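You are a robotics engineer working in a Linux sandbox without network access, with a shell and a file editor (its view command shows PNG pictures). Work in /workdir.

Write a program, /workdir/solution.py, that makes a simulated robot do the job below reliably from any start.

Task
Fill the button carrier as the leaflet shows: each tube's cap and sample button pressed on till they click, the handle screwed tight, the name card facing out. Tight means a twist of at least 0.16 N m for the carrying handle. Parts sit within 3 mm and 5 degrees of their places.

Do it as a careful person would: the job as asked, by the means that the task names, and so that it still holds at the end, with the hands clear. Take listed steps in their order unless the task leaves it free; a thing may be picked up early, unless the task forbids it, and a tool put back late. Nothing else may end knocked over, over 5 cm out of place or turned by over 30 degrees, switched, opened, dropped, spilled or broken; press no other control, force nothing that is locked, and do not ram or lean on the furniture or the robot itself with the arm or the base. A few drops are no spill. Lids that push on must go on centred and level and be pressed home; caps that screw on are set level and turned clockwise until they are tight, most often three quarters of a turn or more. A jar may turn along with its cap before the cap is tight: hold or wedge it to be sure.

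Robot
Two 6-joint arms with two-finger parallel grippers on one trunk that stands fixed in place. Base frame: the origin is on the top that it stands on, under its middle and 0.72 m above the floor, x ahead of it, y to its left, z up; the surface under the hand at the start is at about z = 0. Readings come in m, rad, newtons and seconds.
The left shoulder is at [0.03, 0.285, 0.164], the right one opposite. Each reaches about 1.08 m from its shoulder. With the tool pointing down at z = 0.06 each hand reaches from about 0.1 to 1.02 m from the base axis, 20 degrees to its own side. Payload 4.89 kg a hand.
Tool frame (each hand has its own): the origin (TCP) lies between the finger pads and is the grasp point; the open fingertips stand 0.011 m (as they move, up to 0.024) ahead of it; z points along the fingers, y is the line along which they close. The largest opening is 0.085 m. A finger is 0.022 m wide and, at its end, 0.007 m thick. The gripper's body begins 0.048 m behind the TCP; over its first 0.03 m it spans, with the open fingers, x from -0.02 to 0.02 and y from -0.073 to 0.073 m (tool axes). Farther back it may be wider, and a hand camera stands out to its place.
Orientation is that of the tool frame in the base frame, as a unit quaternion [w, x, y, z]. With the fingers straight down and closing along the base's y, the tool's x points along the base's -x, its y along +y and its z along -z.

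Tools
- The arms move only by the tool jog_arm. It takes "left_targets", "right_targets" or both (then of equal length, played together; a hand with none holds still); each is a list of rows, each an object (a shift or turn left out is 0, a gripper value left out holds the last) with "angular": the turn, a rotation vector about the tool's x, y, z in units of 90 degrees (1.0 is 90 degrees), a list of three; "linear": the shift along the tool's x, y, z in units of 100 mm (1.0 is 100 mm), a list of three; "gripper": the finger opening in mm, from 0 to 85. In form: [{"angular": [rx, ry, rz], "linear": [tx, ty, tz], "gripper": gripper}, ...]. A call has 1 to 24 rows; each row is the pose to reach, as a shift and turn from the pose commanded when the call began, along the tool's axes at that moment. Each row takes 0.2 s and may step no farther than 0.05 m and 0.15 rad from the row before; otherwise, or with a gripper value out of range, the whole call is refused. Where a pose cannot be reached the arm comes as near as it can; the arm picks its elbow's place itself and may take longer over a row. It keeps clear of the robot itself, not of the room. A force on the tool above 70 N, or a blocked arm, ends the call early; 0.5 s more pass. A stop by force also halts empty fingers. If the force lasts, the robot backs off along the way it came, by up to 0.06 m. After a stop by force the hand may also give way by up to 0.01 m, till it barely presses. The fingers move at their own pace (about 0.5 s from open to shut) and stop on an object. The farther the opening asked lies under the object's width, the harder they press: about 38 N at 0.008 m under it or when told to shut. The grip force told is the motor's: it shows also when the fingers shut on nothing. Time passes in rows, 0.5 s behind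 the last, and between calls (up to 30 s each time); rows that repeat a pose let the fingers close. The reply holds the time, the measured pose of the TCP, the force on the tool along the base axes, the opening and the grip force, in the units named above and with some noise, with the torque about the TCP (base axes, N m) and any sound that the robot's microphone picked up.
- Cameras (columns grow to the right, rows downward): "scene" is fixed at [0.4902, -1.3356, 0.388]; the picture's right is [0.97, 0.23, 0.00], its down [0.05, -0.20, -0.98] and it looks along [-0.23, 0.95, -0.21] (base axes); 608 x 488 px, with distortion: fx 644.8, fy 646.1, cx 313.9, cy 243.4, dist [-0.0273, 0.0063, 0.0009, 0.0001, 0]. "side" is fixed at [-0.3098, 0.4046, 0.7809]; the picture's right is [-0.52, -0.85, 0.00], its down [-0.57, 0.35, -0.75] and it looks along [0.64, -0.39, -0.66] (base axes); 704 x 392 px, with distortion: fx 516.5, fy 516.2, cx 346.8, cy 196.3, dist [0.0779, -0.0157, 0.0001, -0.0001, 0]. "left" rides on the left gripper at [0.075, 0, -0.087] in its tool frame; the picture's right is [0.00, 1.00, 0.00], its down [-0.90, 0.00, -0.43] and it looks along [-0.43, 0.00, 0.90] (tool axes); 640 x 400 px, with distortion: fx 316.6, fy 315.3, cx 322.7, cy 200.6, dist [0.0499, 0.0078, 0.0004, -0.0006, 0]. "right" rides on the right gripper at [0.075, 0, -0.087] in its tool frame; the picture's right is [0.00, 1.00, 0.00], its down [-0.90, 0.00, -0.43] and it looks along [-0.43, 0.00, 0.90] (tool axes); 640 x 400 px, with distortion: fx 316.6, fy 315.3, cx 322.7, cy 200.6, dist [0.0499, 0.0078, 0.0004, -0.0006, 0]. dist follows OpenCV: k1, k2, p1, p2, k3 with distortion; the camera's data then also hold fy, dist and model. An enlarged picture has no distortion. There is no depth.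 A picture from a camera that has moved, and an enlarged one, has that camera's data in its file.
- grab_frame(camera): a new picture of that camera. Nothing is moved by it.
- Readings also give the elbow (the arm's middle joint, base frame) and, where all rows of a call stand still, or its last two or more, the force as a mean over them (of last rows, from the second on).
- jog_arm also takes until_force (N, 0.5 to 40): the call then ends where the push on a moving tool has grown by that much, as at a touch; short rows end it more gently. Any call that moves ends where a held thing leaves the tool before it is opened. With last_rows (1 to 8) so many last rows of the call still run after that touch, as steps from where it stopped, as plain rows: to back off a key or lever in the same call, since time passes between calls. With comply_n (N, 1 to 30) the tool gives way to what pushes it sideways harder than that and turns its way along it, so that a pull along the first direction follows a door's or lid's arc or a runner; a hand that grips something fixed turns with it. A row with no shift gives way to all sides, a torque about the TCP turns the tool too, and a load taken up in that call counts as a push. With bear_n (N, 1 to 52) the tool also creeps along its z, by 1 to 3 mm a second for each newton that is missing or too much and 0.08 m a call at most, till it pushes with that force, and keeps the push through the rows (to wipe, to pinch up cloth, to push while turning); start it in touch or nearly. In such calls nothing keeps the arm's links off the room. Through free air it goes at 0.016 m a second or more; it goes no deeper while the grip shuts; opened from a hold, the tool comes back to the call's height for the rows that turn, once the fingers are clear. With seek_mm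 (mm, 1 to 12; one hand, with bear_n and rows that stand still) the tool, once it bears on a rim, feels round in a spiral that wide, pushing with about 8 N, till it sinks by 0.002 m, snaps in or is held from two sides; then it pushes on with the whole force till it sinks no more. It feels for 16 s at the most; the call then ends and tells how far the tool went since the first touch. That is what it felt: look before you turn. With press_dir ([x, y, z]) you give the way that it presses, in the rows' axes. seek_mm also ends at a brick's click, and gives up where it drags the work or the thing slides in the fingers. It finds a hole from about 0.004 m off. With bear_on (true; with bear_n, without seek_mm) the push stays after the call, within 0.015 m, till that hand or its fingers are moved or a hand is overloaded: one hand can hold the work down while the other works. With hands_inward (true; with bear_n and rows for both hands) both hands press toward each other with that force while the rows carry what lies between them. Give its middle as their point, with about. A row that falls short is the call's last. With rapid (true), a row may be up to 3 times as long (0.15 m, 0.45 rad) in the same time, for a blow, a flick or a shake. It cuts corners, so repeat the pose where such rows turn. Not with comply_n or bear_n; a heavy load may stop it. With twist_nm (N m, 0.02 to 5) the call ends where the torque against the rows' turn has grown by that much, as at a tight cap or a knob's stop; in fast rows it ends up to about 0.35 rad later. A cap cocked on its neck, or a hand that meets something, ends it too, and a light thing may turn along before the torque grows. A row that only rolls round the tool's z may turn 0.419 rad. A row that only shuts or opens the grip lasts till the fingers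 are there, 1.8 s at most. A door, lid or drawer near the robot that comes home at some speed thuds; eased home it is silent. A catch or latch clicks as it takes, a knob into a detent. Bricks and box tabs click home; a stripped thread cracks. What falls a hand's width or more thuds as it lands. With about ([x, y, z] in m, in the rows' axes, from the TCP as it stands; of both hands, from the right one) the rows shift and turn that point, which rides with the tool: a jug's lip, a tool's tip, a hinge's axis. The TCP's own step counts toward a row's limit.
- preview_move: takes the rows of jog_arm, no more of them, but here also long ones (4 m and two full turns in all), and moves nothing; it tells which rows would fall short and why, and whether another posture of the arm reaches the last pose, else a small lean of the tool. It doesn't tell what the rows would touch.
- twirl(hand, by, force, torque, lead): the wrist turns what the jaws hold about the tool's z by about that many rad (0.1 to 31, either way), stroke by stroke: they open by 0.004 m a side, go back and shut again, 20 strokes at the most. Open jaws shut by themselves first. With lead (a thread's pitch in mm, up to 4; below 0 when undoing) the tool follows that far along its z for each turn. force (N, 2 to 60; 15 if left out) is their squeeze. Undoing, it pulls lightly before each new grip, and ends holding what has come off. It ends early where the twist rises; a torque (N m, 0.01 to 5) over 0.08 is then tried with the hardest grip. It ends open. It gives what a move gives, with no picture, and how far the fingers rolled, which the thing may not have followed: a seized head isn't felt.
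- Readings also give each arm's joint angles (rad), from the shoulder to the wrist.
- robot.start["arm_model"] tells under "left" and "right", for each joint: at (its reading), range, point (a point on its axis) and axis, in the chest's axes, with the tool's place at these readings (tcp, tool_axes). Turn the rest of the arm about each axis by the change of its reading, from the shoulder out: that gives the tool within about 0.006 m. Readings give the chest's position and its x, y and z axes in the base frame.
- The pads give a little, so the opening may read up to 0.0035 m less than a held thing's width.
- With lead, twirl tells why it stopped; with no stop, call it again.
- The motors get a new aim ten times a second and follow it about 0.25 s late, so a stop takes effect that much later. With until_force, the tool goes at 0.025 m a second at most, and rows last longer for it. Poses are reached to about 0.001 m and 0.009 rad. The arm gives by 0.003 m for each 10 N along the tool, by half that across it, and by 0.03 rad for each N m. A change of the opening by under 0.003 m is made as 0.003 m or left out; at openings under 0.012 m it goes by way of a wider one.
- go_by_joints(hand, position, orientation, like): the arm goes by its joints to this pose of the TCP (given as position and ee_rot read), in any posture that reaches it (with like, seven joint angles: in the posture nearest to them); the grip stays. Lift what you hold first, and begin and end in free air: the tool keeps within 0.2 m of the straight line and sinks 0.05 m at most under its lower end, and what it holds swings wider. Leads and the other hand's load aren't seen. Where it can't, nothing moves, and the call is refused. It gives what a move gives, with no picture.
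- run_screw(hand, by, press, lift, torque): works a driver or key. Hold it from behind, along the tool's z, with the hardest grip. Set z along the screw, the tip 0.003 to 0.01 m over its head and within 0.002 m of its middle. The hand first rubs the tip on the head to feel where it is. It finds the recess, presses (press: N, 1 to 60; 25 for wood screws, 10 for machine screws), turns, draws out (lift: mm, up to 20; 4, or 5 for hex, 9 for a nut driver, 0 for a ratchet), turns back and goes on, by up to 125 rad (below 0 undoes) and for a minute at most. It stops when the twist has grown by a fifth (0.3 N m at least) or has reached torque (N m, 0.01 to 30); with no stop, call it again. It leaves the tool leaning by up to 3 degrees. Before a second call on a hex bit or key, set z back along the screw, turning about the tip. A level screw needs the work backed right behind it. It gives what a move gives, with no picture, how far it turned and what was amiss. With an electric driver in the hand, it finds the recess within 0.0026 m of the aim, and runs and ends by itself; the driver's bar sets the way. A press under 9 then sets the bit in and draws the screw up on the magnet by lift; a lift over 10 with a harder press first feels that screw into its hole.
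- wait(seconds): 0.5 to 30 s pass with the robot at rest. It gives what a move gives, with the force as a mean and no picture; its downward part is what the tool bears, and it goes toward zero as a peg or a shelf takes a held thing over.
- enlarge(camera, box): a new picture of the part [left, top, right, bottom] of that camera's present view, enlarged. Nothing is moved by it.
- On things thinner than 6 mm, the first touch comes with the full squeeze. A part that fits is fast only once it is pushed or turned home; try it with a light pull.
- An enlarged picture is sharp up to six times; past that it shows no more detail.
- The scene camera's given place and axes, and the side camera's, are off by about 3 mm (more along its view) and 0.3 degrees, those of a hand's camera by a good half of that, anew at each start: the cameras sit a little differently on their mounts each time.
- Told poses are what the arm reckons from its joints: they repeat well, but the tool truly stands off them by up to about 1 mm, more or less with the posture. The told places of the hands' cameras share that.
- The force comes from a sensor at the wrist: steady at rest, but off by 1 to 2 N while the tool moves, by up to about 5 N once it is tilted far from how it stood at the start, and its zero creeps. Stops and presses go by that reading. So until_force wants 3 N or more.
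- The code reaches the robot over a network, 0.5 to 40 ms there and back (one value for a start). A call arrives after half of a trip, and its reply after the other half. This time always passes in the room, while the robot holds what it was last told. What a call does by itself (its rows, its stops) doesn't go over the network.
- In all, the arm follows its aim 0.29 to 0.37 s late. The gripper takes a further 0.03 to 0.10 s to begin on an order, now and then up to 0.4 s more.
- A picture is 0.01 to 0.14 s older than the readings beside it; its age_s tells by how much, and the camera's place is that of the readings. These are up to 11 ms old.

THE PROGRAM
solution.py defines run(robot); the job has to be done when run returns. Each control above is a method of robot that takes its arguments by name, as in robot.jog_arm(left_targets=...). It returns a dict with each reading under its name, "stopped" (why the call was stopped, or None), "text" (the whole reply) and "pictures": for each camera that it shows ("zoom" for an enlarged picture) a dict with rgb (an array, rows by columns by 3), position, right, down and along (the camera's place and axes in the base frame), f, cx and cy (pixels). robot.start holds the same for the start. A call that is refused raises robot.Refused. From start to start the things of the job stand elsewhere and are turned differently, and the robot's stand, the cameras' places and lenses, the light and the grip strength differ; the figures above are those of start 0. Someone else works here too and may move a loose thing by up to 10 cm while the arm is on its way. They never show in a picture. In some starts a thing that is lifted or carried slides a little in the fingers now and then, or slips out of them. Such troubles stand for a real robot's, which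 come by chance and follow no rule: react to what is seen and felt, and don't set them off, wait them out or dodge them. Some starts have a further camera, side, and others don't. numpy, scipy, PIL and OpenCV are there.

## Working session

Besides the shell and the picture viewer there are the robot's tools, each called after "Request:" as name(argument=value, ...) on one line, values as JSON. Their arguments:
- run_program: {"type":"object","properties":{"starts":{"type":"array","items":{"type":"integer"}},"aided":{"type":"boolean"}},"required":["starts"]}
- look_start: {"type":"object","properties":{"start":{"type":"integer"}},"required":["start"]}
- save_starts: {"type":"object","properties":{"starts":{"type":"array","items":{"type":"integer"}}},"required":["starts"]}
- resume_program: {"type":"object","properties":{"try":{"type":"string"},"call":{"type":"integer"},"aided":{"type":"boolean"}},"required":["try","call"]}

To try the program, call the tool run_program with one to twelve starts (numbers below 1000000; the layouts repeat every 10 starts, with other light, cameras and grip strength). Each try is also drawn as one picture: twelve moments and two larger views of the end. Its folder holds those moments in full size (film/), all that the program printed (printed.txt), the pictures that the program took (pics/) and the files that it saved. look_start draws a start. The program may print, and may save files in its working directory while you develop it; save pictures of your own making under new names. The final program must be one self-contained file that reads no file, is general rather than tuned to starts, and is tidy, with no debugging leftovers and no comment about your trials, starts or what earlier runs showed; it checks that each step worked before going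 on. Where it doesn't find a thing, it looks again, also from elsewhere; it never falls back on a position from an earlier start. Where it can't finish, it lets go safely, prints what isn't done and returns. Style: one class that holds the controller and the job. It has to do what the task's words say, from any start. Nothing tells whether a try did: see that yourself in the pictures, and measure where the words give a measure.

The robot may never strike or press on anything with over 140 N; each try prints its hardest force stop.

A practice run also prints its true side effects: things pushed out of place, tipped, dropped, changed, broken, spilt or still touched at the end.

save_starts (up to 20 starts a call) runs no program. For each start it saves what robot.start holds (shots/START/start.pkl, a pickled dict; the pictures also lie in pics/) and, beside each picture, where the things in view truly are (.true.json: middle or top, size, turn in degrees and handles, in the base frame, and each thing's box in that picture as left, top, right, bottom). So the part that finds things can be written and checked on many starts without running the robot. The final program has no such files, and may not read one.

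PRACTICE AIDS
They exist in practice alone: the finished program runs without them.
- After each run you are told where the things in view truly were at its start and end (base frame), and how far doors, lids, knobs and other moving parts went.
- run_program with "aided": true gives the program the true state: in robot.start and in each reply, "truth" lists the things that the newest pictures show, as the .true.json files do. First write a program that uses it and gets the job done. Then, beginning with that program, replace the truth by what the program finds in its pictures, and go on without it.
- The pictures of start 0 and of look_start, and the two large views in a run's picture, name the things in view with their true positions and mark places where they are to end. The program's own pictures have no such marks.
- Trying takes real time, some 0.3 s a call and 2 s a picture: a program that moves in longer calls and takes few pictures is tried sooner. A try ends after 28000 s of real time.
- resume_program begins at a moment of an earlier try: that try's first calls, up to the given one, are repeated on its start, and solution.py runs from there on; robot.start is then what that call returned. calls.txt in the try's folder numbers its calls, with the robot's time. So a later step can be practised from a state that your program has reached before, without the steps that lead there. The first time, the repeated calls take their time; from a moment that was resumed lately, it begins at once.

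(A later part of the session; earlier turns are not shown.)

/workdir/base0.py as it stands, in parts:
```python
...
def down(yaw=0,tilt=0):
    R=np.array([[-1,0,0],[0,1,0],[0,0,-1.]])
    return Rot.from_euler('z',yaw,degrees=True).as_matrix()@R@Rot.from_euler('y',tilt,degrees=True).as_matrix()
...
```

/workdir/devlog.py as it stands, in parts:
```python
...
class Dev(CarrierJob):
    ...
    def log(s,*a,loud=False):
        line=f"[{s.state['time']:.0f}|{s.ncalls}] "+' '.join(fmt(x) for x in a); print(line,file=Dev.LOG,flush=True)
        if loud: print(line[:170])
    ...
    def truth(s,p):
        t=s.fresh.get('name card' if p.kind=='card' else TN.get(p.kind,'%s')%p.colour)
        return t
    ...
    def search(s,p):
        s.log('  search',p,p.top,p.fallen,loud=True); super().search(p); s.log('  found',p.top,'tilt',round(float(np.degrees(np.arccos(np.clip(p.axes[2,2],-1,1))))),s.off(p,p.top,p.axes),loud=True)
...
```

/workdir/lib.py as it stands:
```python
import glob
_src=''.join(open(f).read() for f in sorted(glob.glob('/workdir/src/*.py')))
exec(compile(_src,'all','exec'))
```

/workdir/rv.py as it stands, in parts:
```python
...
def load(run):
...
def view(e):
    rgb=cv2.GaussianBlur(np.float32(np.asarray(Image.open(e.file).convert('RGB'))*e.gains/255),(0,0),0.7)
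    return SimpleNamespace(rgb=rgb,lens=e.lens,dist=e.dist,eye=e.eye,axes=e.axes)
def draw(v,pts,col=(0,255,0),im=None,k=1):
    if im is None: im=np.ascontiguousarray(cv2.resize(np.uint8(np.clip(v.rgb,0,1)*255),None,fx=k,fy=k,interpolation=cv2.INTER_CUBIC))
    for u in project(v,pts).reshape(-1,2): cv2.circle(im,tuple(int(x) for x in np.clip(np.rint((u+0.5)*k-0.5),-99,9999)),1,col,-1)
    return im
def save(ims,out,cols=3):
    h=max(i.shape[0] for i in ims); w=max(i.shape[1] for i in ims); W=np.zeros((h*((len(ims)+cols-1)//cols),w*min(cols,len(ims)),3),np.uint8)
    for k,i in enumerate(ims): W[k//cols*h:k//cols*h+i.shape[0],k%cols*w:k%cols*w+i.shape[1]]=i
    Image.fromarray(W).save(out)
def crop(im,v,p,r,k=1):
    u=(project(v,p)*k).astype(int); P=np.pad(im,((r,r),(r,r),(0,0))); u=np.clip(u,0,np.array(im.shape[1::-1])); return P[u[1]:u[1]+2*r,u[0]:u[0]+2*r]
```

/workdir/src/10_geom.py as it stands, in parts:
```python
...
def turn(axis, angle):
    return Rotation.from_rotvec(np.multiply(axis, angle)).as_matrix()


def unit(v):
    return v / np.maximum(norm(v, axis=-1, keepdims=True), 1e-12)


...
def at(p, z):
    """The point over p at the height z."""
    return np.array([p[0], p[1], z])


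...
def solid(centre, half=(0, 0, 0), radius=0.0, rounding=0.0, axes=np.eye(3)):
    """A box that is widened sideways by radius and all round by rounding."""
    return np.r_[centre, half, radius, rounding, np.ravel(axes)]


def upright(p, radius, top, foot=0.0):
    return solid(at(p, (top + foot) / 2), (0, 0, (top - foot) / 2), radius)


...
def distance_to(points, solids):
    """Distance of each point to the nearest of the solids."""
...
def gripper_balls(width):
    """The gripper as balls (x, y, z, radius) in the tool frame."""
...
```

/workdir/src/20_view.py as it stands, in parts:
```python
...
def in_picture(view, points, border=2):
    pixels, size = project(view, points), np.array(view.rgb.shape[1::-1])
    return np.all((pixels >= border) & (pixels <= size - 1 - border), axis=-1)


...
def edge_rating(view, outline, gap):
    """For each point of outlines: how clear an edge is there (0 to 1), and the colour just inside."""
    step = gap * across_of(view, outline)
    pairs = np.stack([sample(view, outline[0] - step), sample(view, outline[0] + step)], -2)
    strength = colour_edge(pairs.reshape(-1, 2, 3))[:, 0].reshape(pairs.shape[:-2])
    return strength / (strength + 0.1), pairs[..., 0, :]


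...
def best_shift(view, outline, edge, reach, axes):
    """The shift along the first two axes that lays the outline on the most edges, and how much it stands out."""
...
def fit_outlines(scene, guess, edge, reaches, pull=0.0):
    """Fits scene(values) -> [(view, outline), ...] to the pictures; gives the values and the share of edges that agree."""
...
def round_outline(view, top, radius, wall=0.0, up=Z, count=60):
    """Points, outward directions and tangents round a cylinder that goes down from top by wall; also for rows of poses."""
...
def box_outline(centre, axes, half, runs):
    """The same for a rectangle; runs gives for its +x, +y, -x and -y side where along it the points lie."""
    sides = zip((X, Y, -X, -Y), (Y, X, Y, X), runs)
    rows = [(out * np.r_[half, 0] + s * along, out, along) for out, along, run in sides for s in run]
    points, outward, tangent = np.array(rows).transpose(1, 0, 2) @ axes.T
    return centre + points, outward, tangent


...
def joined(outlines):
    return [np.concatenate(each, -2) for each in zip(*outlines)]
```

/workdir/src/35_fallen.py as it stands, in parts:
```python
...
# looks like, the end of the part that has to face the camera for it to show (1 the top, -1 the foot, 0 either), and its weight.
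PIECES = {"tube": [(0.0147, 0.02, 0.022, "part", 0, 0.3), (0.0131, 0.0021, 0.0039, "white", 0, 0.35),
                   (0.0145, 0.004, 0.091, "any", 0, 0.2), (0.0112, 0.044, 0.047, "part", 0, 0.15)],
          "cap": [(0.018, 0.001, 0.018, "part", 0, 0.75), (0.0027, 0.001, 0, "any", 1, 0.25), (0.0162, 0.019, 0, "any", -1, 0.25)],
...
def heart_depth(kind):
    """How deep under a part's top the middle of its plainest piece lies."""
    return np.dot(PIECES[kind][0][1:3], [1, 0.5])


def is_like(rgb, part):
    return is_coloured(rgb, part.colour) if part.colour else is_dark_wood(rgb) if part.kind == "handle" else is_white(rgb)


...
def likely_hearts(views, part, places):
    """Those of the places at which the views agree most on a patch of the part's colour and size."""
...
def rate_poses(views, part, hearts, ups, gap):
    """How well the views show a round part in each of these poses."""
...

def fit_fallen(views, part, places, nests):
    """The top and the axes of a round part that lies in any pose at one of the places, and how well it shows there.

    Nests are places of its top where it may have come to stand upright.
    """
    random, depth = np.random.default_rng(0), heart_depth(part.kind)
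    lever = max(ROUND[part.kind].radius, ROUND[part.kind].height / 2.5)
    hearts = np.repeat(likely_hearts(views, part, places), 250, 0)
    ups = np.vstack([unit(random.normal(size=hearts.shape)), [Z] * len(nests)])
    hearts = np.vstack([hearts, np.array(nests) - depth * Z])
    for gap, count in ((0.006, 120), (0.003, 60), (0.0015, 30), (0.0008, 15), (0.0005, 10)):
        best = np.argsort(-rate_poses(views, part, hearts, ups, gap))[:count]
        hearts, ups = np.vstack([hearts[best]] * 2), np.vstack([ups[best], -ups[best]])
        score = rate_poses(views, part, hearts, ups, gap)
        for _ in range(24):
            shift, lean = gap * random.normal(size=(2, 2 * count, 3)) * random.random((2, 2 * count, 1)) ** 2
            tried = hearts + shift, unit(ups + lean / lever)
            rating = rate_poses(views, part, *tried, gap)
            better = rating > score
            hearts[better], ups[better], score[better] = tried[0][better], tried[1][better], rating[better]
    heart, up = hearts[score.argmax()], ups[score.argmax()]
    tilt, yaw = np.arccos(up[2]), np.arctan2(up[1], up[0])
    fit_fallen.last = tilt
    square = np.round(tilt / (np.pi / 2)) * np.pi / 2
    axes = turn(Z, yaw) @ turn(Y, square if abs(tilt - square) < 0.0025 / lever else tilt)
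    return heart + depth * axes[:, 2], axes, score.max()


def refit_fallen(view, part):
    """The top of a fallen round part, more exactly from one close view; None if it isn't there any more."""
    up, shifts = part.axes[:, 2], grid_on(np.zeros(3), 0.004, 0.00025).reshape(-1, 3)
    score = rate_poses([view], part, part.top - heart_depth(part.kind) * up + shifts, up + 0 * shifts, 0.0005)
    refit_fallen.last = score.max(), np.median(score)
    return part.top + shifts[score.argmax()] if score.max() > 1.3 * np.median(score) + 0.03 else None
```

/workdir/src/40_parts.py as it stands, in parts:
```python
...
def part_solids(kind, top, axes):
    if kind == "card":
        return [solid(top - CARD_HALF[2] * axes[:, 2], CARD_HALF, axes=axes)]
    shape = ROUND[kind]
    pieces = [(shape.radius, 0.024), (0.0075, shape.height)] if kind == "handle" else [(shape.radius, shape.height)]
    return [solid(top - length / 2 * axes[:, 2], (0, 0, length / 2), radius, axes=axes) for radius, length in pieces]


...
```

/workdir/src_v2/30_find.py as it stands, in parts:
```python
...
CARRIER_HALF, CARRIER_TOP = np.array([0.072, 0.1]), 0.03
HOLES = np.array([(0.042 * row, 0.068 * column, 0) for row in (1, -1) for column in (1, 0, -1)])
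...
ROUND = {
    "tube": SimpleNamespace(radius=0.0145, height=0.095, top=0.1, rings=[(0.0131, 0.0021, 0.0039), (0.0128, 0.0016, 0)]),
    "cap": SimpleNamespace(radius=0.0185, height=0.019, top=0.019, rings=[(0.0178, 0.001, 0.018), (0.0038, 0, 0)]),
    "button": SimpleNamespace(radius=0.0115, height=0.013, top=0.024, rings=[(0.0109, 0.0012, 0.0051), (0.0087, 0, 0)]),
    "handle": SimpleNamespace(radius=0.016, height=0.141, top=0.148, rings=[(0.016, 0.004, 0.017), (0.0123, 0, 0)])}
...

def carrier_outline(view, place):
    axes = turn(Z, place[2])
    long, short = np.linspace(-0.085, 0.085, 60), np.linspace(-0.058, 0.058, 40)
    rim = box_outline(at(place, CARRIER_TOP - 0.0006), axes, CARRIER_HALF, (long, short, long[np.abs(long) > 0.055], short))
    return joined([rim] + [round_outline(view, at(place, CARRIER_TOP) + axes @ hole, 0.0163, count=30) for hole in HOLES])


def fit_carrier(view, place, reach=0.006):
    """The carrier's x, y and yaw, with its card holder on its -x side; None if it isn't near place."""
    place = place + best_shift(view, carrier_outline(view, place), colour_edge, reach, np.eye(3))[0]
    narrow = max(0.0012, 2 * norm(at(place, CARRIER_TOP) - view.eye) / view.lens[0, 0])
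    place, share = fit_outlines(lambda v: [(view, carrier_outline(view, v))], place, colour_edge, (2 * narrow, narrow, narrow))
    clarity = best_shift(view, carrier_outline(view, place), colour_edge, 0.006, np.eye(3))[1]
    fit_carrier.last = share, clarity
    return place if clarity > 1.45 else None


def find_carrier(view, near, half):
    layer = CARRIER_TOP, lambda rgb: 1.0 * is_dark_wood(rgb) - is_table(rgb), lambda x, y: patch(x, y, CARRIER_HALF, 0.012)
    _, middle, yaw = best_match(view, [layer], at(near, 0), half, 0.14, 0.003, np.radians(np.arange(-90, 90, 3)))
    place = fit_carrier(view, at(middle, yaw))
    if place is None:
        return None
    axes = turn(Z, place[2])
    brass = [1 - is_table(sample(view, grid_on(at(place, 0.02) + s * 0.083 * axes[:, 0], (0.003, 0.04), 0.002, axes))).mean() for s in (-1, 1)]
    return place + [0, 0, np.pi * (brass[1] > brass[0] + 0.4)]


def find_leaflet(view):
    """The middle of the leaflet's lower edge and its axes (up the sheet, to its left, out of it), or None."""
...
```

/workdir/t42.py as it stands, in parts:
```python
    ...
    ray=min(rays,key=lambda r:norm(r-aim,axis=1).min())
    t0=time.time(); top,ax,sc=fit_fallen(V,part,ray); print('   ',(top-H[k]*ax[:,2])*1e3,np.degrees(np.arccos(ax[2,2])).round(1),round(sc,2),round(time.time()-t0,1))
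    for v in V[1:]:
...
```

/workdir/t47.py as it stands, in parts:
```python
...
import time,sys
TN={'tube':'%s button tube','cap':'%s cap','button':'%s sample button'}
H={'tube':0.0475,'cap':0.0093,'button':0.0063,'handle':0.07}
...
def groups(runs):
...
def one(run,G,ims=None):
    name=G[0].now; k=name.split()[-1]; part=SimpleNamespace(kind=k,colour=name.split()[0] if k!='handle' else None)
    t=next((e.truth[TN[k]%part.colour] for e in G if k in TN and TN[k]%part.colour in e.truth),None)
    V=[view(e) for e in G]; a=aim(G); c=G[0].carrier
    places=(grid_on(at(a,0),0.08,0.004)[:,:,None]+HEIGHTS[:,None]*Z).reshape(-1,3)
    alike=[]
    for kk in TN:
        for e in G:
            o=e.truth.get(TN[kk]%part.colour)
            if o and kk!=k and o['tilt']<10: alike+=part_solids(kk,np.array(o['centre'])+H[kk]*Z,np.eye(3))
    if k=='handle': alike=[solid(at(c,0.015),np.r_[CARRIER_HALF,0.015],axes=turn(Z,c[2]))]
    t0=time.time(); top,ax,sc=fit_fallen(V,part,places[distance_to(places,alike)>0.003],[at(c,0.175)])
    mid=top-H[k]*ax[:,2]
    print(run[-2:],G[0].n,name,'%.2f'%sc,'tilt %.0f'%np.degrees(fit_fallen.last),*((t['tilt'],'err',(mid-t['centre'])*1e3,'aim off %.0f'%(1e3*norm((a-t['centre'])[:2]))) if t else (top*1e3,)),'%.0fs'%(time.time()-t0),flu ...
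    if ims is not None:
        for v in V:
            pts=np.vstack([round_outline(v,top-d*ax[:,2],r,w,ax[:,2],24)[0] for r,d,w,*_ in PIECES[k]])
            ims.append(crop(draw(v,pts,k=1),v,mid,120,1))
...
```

View /workdir/v/a.png

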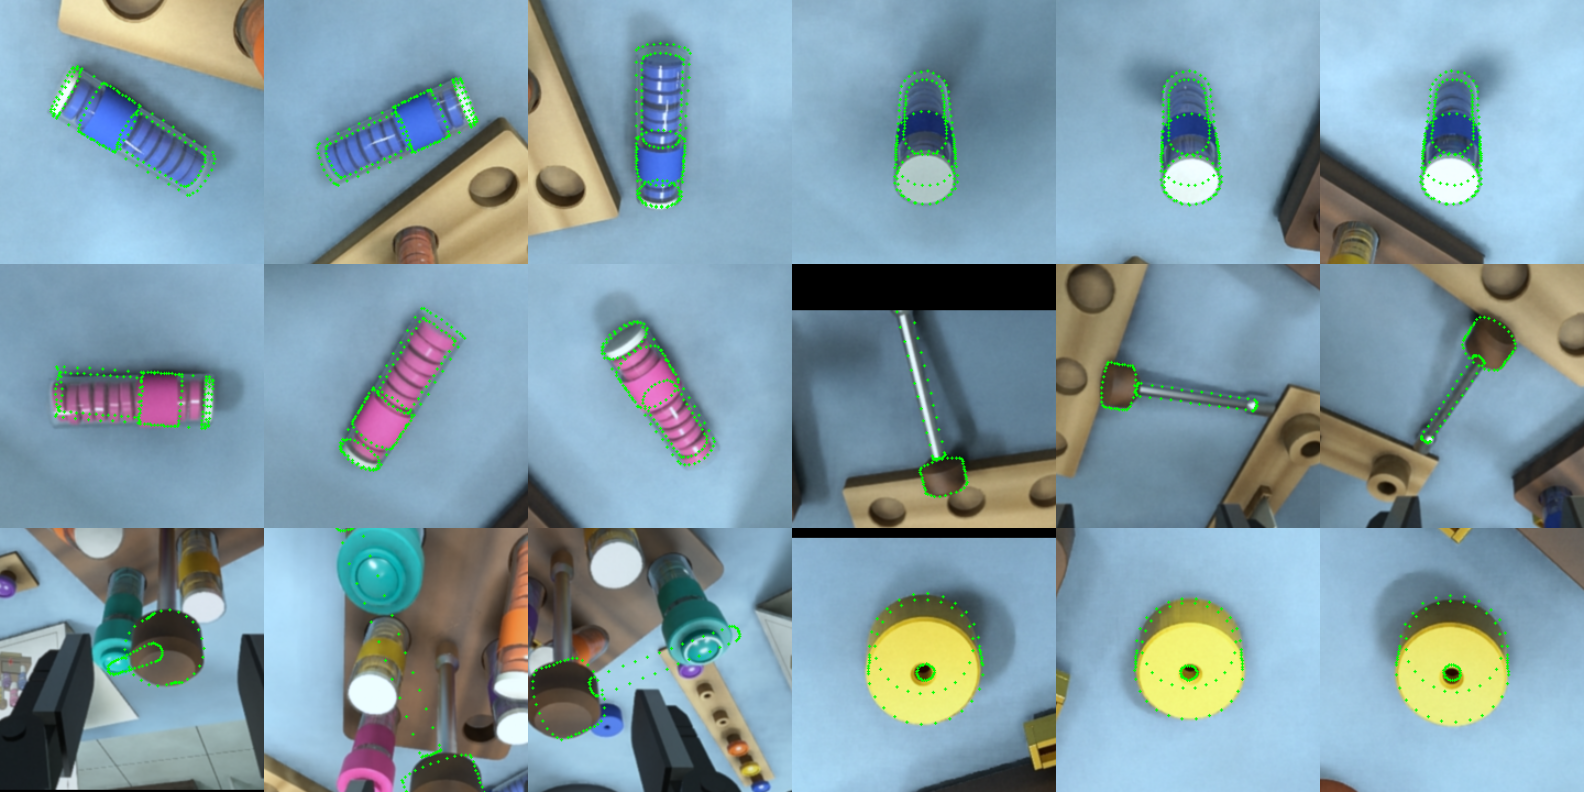

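```bash
cd /workdir; for f in runs/025_start4*/log.txt runs/026*/log.txt; do awk -v f=$(echo $f | cut -d/ -f2) '/FIT/{if(n>1)o=o" "name":"n; name=$3"_"$4; n=0} / lower /{n++} END{if(n>1)o=o" "name":"n; print f,o}' $f; done
python3 - <<'E'
import re,glob,numpy as np
R={}
for f in sorted(glob.glob('/workdir/runs/02[56]*/log.txt')):
    k=None;i=0
    for l in open(f):
        if 'FIT' in l: k=l.split()[-1]; i+=1
        m=re.search(r'seat \(.*?\) \((.*?)\) \[(\S+) (\S+)\]',l)
        if m and k in('tube','handle','card'): R.setdefault(i if k=='tube' else k,[]).append([*map(float,m[1].split()[:2]),float(m[2]),float(m[3])])
for k,r in R.items():
    r=np.array(r); d=np.hypot(r[:,0],r[:,1]); print(k,len(r),'shift',np.percentile(d,[50,90,100]).round(1),'share',np.percentile(r[:,2],[0,50,100]).round(2),'clar',np.percentile(r[:,3],[0,50]).round(2))
E
```

```text
025_start40  pink_cap:10
025_start41 
025_start42 
025_start43 
025_start44 
025_start45 
025_start46 
025_start47 
025_start48 
025_start49 
026_start40  purple_tube:9
026_start43  handle_:2 card_:2
026_start44  blue_cap:2
026_start45  handle_:2 card_:3
026_start46 
026_start47  card_:9
1 15 shift [1.7 3.4 3.7] share [0.28 0.49 0.61] clar [1.86 2.55]
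2 14 shift [0.7 1.4 1.6] share [0.24 0.42 0.51] clar [1.9  2.43]
3 15 shift [0.8 1.4 1.7] share [0.25 0.39 0.44] clar [1.63 2.59]
4 15 shift [0.9 1.4 2.2] share [0.32 0.38 0.47] clar [1.53 1.75]
5 15 shift [0.7 1.1 1.5] share [0.26 0.39 0.48] clar [1.69 2.05]
6 13 shift [0.7 1.9 2. ] share [0.2  0.37 0.48] clar [1.66 2.  ]
handle 7 shift [1.1 1.7 2.2] share [0.32 0.37 0.44] clar [1.56 1.76]
card 6 shift [0.5 0.7 0.8] share [0.3  0.38 0.47] clar [1.69 2.03]
```

```bash
cd /workdir; cat > t49.py <<'E'
from rv import *
ims=[]
for run,ns in (('029_start31',(381,348)),('029_start30',(23,53))):
  for e in load(run):
    if e.n in ns and e.why=='sight_seat':
        v=view(e); p=fit_carrier(v,e.carrier); print(e.n,(p-e.carrier)*1e3,fit_carrier.last)
        ims.append(draw(v,carrier_outline(v,p)[0],k=1.25))
save(ims,'v/a.png',2)
E
python3 t49.py
```

```text
348 [-1.6 -1.1 -7.2] (np.float64(0.2807017543859649), np.float32(2.2130258))
381 [-0.9 -3.4  0.5] (np.float64(0.26900584795321636), np.float32(1.7999955))
23 [ 0.3 -0.4  0.2] (np.float64(0.6812865497076024), np.float32(3.2203765))
53 [-0.6 -0.1  3.9] (np.float64(0.4152046783625731), np.float32(3.1284602))
```

View /workdir/v/a.png

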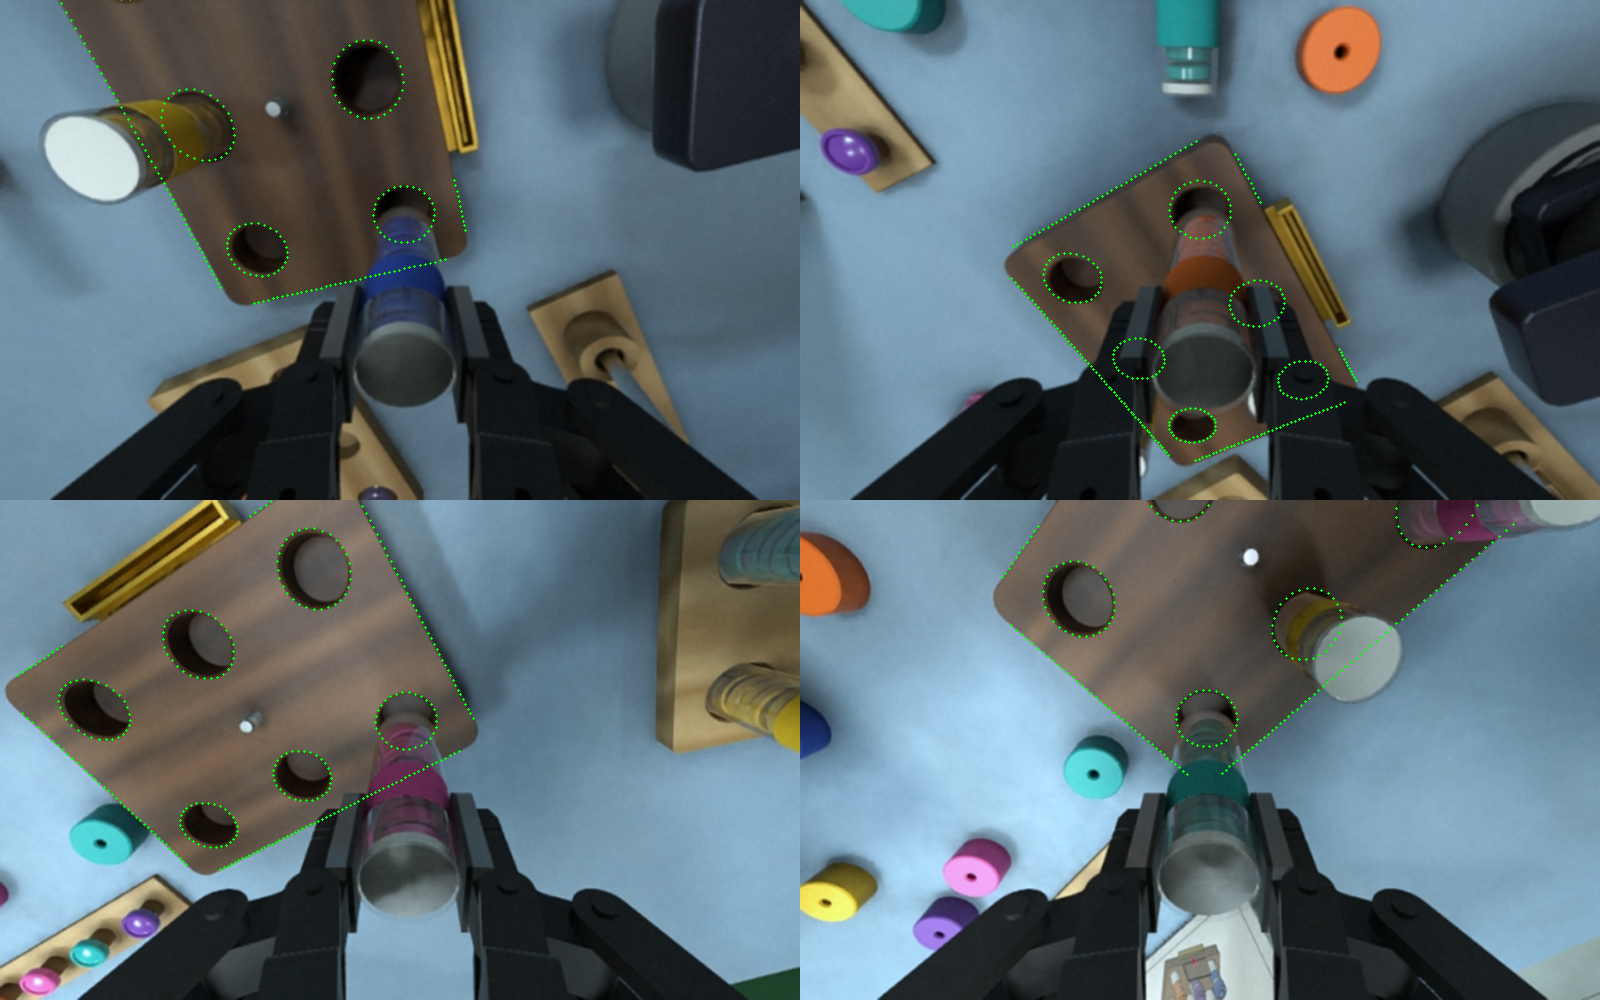

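```bash
cd /workdir; python3 - <<'E'
s=open('src/30_find.py').read()
old=s[s.index("def carrier_outline"):s.index("def find_carrier")]
new='''def carrier_outline(view, place):
    """The carrier's rim, its foot and its holes."""
    axes = turn(Z, place[2])
    long, short = np.linspace(-0.085, 0.085, 60), np.linspace(-0.058, 0.058, 40)
    rims = [box_outline(at(place, z), axes, CARRIER_HALF, (long, short, long[np.abs(long) > 0.055], short)) for z in (CARRIER_TOP - 0.0006, 0.0006)]
    return joined(rims + [round_outline(view, at(place, CARRIER_TOP) + axes @ hole, 0.0163, count=30) for hole in HOLES])


def fit_carrier(view, place, blinds=()):
    """The carrier's x, y and yaw, with its card holder on its -x side; None if it isn't near place."""
    points, outward, _ = carrier_outline(view, place)
    lines = points + np.linspace(0.02, 0.9, 45)[:, None, None] * (view.eye - points)
    seen = (distance_to(lines, blinds).min(0) > 0.002) & ((points[:, 2] > 0.01) | ((outward * (view.eye - points)).sum(1) > 0.02))
    seen &= in_picture(view, points, 10)
    if seen.sum() < 60:
        return None

    def scene(v):
        return [(view, [each[seen] for each in carrier_outline(view, v)])]

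    place = place + best_shift(*scene(place)[0], colour_edge, 0.006, np.eye(3))[0]
    narrow = max(0.0012, 2 * norm(at(place, CARRIER_TOP) - view.eye) / view.lens[0, 0])
    place, share = fit_outlines(scene, place, colour_edge, (2 * narrow, narrow, narrow))
    clarity = best_shift(*scene(place)[0], colour_edge, 0.006, np.eye(3))[1]
    fit_carrier.last = share, clarity
    return place if clarity > 1.45 else None


'''
s=s.replace(old,new); open('src/30_find.py','w').write(s)
open('old_carrier.py','w').write(old.replace('carrier_outline','carrier_outline0').replace('fit_carrier','fit_carrier0'))
E
cat > t49.py <<'E'
from rv import *
import lib,sys
exec(open('old_carrier.py').read())
H={'tube':0.0475,'cap':0.0093,'button':0.0063}
def blinds(e):
    tcp,ax=e.pose; B=[solid(tcp+ax@b[:3],rounding=b[3]) for b in gripper_balls(e.width)]
    if e.held: B+=part_solids(e.held[0].split()[-1],e.held[1],e.held[2])
    for n,t in e.truth.items():
        k=n.split()[-1]
        if k in H and t['tilt']<10 and n.replace(' button tube',' tube')!=e.now: B+=part_solids(k,np.array(t['centre'])+H[k]*Z,np.eye(3))
    return B
out=[[],[]]
for run in sys.argv[1:]:
    L=[e for e in load(run) if e.why=='sight_seat' and e.box is None]
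    if len(L)<4: continue
    R=[]
    for e in L:
        v=view(e); a=fit_carrier0(v,e.carrier); b=fit_carrier(v,e.carrier,blinds(e)); 
        R.append([(x if x is not None else np.full(3,np.nan)) for x in (a,b)]+[np.r_[fit_carrier0.last,0],np.r_[fit_carrier.last,0]])
    R=np.array(R); print(run)
    for k in (0,1):
        d=norm((R[:,k]-np.nanmedian(R[:,k],0))*[1,1,0.08],axis=1)*1e3; out[k]+=list(d); print('  ',d, R[:,2+k,1] if k else '', (R[:,3,0]*100).astype(int) if k else '')
for k in (0,1): print(np.nanpercentile(out[k],[50,75,90,97]),np.isnan(out[k]).sum())
E
python3 t49.py 025_start41 025_start42 025_start48 025_start49 026_start43 026_start44 > d1.txt 2>&1 & python3 t49.py 026_start45 026_start46 026_start47 026_start40 029_start31 > d2.txt 2>&1; wait; cat d1.txt d2.txt
```

```text
025_start41
   [1.  1.3 0.6 1.  0.8 0.6 0.8 1.7]  
   [1.4 1.5 0.9 0.8 0.4 0.9 0.8 1.7] [2.1 2.3 3.  2.  2.6 2.8 2.5 3.5] [38 51 55 71 58 65 61 73]
025_start42
   [0.7 1.1 0.9 0.4 0.7 0.9]  
   [0.6 0.8 0.7 0.9 1.  0.9] [3.  3.2 3.8 2.2 3.4 3.9] [63 67 61 64 53 65]
025_start48
   [1.2 0.3 1.8 0.3 0.8 0.6]  
   [1.2 0.8 1.8 0.1 0.8 0.7] [2.8 2.2 1.9 2.  2.4 2.2] [51 45 42 46 52 41]
025_start49
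   [0.3 0.5 0.5 0.4 0.3 0.2 0.3 1.2]  
   [0.4 0.8 0.5 0.4 0.3 0.2 0.6 1.4] [3.  3.3 4.4 2.4 3.  2.9 2.3 3.6] [61 65 80 55 63 69 62 83]
026_start43
   [1.1 1.2 1.3 0.2 2.  0.6 1.4]  
   [1.1 0.7 1.3 0.1 2.1 0.5 1.4] [2.2 2.  2.3 3.  3.  2.5 3.5] [59 45 58 61 57 67 72]
026_start44
   [0.9 1.4 0.8 0.1 0.9 0.9 1. ]  
   [0.6 1.4 1.  0.2 0.8 1.5 0.8] [2.3 2.3 3.1 1.8 3.  1.9 2.3] [38 54 71 47 62 46 67]
[0.8 1.1 1.4 1.8] 0
[0.8 1.2 1.5 1.8] 0
026_start45
   [0.7 0.8 0.7 0.5 0.8 0.8 0.4 0.5]  
   [0.5 0.6 0.4 1.1 1.1 0.7 0.1 1.1] [2.9 3.1 4.2 2.  3.6 2.4 2.9 3.3] [66 65 84 62 76 53 85 62]
026_start46
   [0.5 0.8 0.3 0.6 0.1 0.2 1.1]  
   [0.4 1.1 0.7 0.7 0.6 0.6 0.7] [2.7 3.1 4.2 2.4 2.8 2.6 3.6] [56 66 76 62 50 51 73]
026_start47
   [1.1 1.  0.7 0.7 1.  0.6 0.6 0.2]  
   [0.5 1.  0.7 0.6 1.2 0.6 0.8 0.1] [2.7 2.7 3.8 2.  2.5 3.4 2.8 3.3] [53 61 88 43 54 72 64 62]
026_start40
   [0.4 0.6 0.7 0.1 0.8 0.5 0.3]  
   [0.5 0.7 0.5 0.4 1.1 0.7 0.2] [2.9 3.6 5.  2.1 3.  3.4 2.5] [62 66 84 67 48 47 59]
029_start31
   [0.7 1.6 0.4 1.5 0.8 1.4 0.7 3.1 0.4 1.6]  
   [0.9 1.4 0.5 1.4 1.5 1.6 0.4 1.6 0.5 1.8] [3.1 2.6 3.2 3.4 2.3 2.8 3.2 2.  3.4 3.3] [64 48 64 66 37 48 75 43 73 63]
[0.7 0.8 1.4 1.6] 0
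[0.7 1.1 1.4 1.6] 0
```

```bash
cd /workdir; python3 - <<'E'
import re
def sub(f,a,b):
    s=open(f).read(); assert s.count(a)==1,(f,a,s.count(a)); open(f,'w').write(s.replace(a,b))
F='src/35_fallen.py'
sub(F,'''(0.0147, 0.02, 0.022, "part", 0, 0.3), (0.0131, 0.0021, 0.0039, "white", 0, 0.35),
                   (0.0145, 0.004, 0.091, "any", 0, 0.2), (0.0112, 0.044, 0.047, "part", 0, 0.15)]''','''(0.0147, 0.02, 0.022, "part", 0, 0.5), (0.0131, 0.0021, 0.0039, "white", 0, 0.6),
                   (0.0145, 0.004, 0.091, "any", 0, 0.35), (0.0112, 0.044, 0.047, "part", 0, 0.25)]''')
s=open(F).read()
old=s[s.index("def fit_fallen"):s.index("def refit_fallen")]
new='''def fit_fallen(views, part, places, nests):
    """The top and the axes of a round part that lies in any pose at one of the places, and how well it shows there.

    Nests are places of its top where it may have come to stand upright.
    """
    def rate(hearts, ups):
        # Most things come to rest upright, flat or upside down.
        return rate_poses(views, part, hearts, ups, gap) * (1 + 0.15 * np.isin(ups[:, 2], (-1, 0, 1)))

    random, depth = np.random.default_rng(0), heart_depth(part.kind)
    lever = max(ROUND[part.kind].radius, ROUND[part.kind].height / 2.5)
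    hearts = np.repeat(likely_hearts(views, part, places), 250, 0)
    ups = np.vstack([unit(random.normal(size=hearts.shape)), [Z] * len(nests)])
    hearts = np.vstack([hearts, np.array(nests) - depth * Z])
    for gap, count in ((0.006, 120), (0.003, 60), (0.0015, 30), (0.0008, 15), (0.0005, 10)):
        best = np.argsort(-rate(hearts, ups))[:count]
        hearts, ups = np.vstack([hearts[best]] * 2), np.vstack([ups[best], -ups[best]])
        score = rate(hearts, ups)
        for step in range(30):
            shift, lean = gap * random.normal(size=(2, 2 * count, 3)) * random.random((2, 2 * count, 1)) ** 2
            leaned = ups + lean / lever
            if step % 2 and gap < 0.003:
                leaned *= np.where(np.abs(ups[:, 2:]) > 0.7, Z, 1 - Z)
            tried = hearts + shift, unit(leaned)
            rating = rate(*tried)
            better = rating > score
            hearts[better], ups[better], score[better] = tried[0][better], tried[1][better], rating[better]
    heart, up = hearts[score.argmax()], ups[score.argmax()]
    return heart + depth * up, turn(Z, np.arctan2(up[1], up[0])) @ turn(Y, np.arccos(up[2])), score.max()


'''
open(F,'w').write(s.replace(old,new))
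sub('t47.py',"np.degrees(fit_fallen.last)","np.degrees(np.arccos(ax[2,2]))")
E
python3 t47.py 029_start30 > d1.txt 2>&1 & python3 t47.py 029_start31 > d2.txt 2>&1; wait; cat d1.txt d2.txt | awk '{k=$4; if(k=="tube"||k=="cap"){printf "%s %s %s/%s | ",substr(k,1,1),$5,$7,($9=="err")?$8:"?"} else print}'
```

```text
t 0.72 90/90 | t 0.72 90/90 | t 0.63 90/90 | t 0.64 90/90 | t 0.60 90/90 | t 0.66 90/90 | t 0.70 0/0 | t 0.72 0/0 | t 0.71 0/0 | t 0.69 0/0 | t 0.70 0/0 | t 0.57 90/90 | t 0.71 0/0 | t 0.71 0/0 | t 0.73 0/0 | c 0.80 0/0 | c 0.78 0/0 | c 0.51 0/0 | c 0.59 0/0 | c 0.56 0/0 | c 0.80 0/0 | c 0.83 0/0 | c 0.84 0/0 | c 0.87 0/0 | c 0.82 0/0 | c 0.65 0/0 | c 0.63 0/0 | c 0.63 0/0 | c 0.58 0/0 | c 0.57 0/0 | c 0.64 0/0 | c 0.61 0/0 | c 0.66 0/? | c 0.59 0/? | c 0.55 0/? | c 0.31 90/? | c 0.18 58/? | c 0.31 90/? | 30 1368 handle 0.33 tilt 0 [250.7 -35.  176. ] 3s
30 1394 handle 0.20 tilt 139 [337.4  -4.4  74.6] 3s
30 1409 handle 0.34 tilt 90 [165.9  40.9  27.8] 3s
30 1420 handle 0.21 tilt 90 [ 324.8 -447.1  157.3] 3s
t 0.64 90/90 | t 0.64 90/90 | t 0.66 90/90 | t 0.67 90/90 | t 0.61 90/90 | t 0.60 90/90 | t 0.56 90/90 | t 0.74 0/0 | t 0.71 0/0 | t 0.71 0/0 | t 0.71 0/0 | t 0.77 0/0 | t 0.64 0/0 | t 0.66 0/0 | t 0.64 0/0 | c 0.62 0/0 | c 0.83 0/0 | c 0.83 0/0 | c 0.81 0/0 | c 0.78 0/0 | c 0.82 0/0 | 31 946 handle 0.25 tilt 144 [154.6  75.4  76.1] 3s
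31 958 handle 0.32 tilt 90 [243.  197.1  30.5] 3s
31 979 handle 0.30 tilt 90 [242.5 196.9  30.1] 3s
31 991 handle 0.29 tilt 139 [ 254.8 -106.8   32. ] 3s
31 1003 handle 0.28 tilt 90 [242.5 197.5  30.9] 3s
31 1013 handle 0.33 tilt 180 [ 157.8 -102.4   14.3] 3s
31 1027 handle 0.31 tilt 90 [242.8 197.4  30. ] 3s
31 1036 handle 0.18 tilt 90 [-173.7  -47.6  149. ] 3s
31 1046 handle 0.34 tilt 90 [ 159.3 -120.7   27.3] 3s
```

```bash
cd /workdir; cat > t48.py <<'E'
from t47 import *
GG={(r[-2:],G[0].n):(r,G) for r,G in groups(['029_start30','029_start31'])}
ims=[]; part=SimpleNamespace(kind='handle',colour=None)
for key,mid in ((('31',958),np.array([0.19,0.17,0.02])),(('30',1368),np.array([0.25,-0.035,0.11]))):
    r,G=GG[key]
    for e in G:
        v=view(e); im=np.uint8(np.clip(v.rgb,0,1)*255); m=is_like(v.rgb,part); im2=im.copy(); im2[m]=(255,0,0)
        ims.append(cv2.resize(crop(im,v,mid,110),None,fx=2.3,fy=2.3,interpolation=cv2.INTER_CUBIC)); 
        if e is G[1]: keep=cv2.resize(crop(im2,v,mid,110),None,fx=2.3,fy=2.3)
save(ims,'v/a.png',3)
E
python3 t48.py
```

```text
(no output)
```

View /workdir/v/a.png

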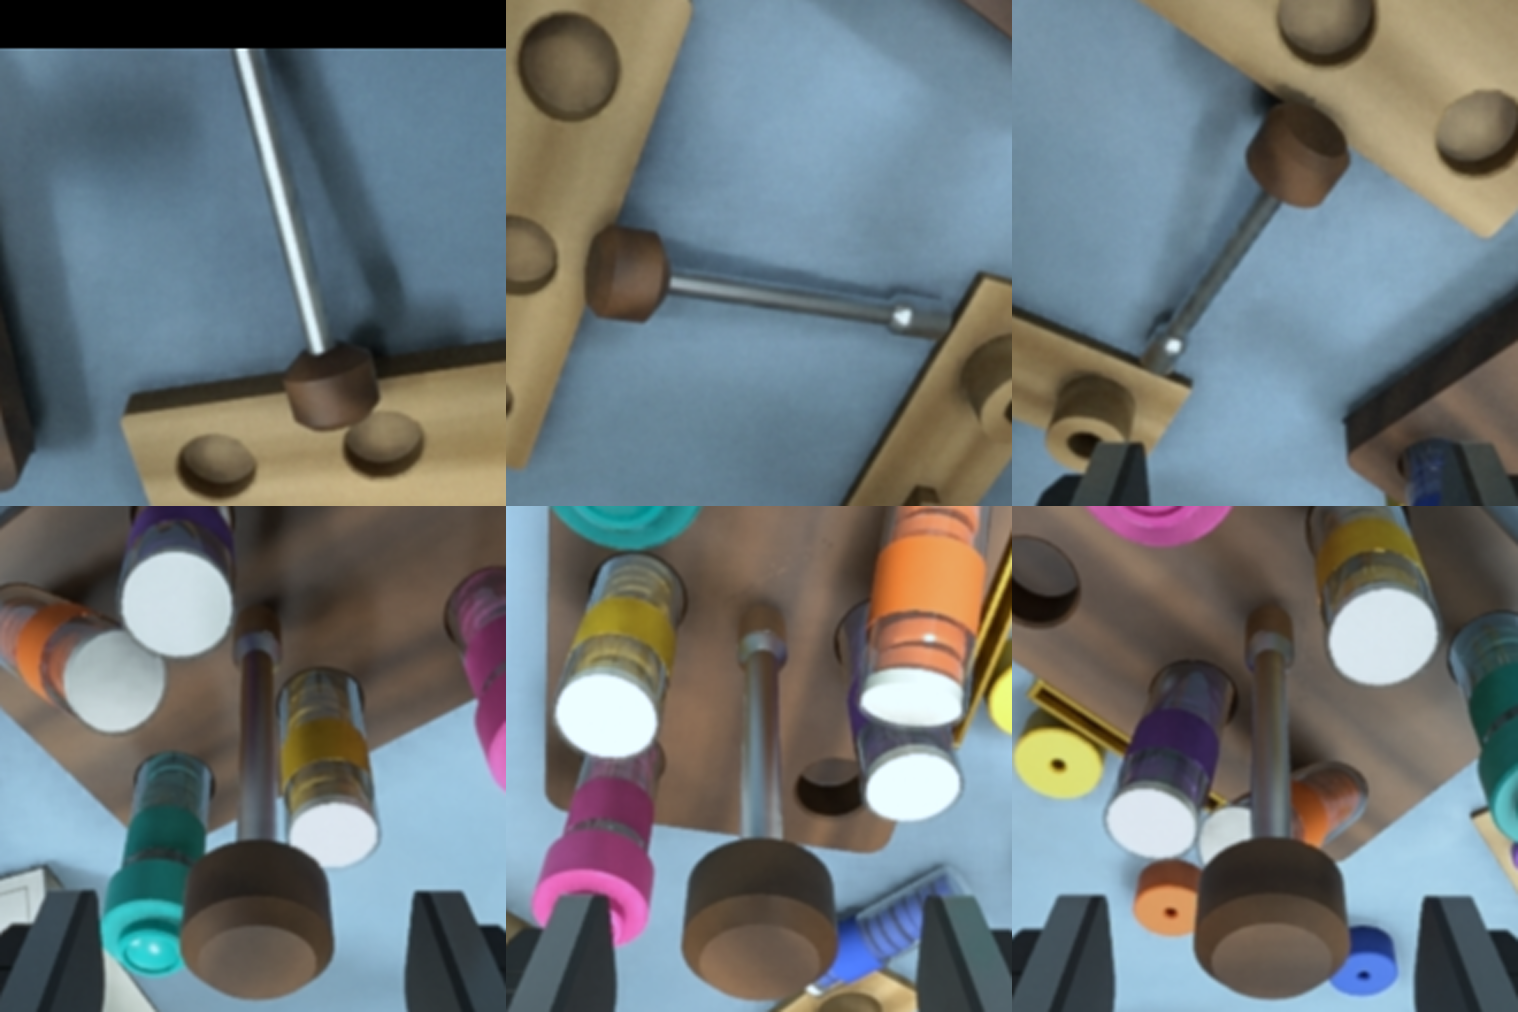

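```bash
cd /workdir; cat > t50.py <<'E'
from t47 import *
import lib
from scipy.optimize import minimize
GG={(r[-2:],G[0].n):(r,G) for r,G in groups(['029_start30','029_start31'])}
part=SimpleNamespace(kind='handle',colour=None)
def piece(V,top,up,r,d,w,gap=0.0006):
    return np.mean([edge_rating(v,round_outline(v,top-d*up,r,w,up,24),gap)[0].mean() for v in V])
P=[(0.016,0.0045,0.016),(0.0123,0,0.025),(0.0048,0.027,0.09),(0.007,0.12,0.021)]
for key,top,foot in ((('31',958),[0.243,0.199,0.034],None),(('31',979),[0.243,0.199,0.034],None),(('30',1368),[0.2507,-0.035,0.176],0)):
    V=[view(e) for e in GG[key][1]]; top=np.array(top)
    f=lambda x,g:-sum(piece(V,x[:3],unit(x[3:]),*p,g) for p in P)
    best=None; R=np.random.default_rng(0)
    ups=[Z] if foot==0 else [np.array([np.cos(a),np.sin(a),t]) for a in np.radians(np.arange(0,360,3)) for t in (0.1,0.2)]
    x=min((np.r_[top,u] for u in ups),key=lambda x:f(x,0.002)); c=f(x,0.002)
    for g in (0.002,0.001,0.0006):
        c=f(x,g)
        for i in range(250):
            y=x+R.normal(size=6)*g*R.random()*np.array([1,1,1,12,12,12]); d=f(y,g)
            if d<c: x,c=y,d
    top,up=x[:3],unit(x[3:]); print(key,top*1e3,np.degrees(np.arccos(up[2])),[round(float(piece(V,top,up,*p)),2) for p in P])
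    for i,p in enumerate(P):
        C=[(p[0]+a,p[1]+b,p[2]+c-b) for a in np.arange(-3,4)*0.0005 for b in np.arange(-3,4)*0.001 for c in np.arange(-3,4)*0.001]
        S=[piece(V,top,up,*q) for q in C]; print('   ',np.array(C[np.argmax(S)])*1e3,round(float(max(S)),2))
E
python3 t50.py
```

```text
('31', 958) [243.5 198.7  34.3] 80.26074723657875 [0.46, 0.29, 0.31, 0.2]
    [15.   2.5 19. ] 0.49
    [13.8  2.  20. ] 0.41
    [ 3.3 27.  91. ] 0.34
    [  7.5 119.   22. ] 0.22
('31', 979) [243.  198.5  33.9] 80.21207108094697 [0.45, 0.3, 0.28, 0.23]
    [15.5  2.5 18. ] 0.48
    [13.8  2.  20. ] 0.4
    [ 3.3 26.  92. ] 0.33
    [  7. 120.  22.] 0.23
('30', 1368) [250.2 -35.  177.4] 0.14600785803946753 [0.64, 0.34, 0.33, 0.32]
    [15.5  3.5 17. ] 0.65
    [13.8  2.  21. ] 0.46
    [ 4.8 24.  94. ] 0.36
    [  7.5 122.   21. ] 0.36
```

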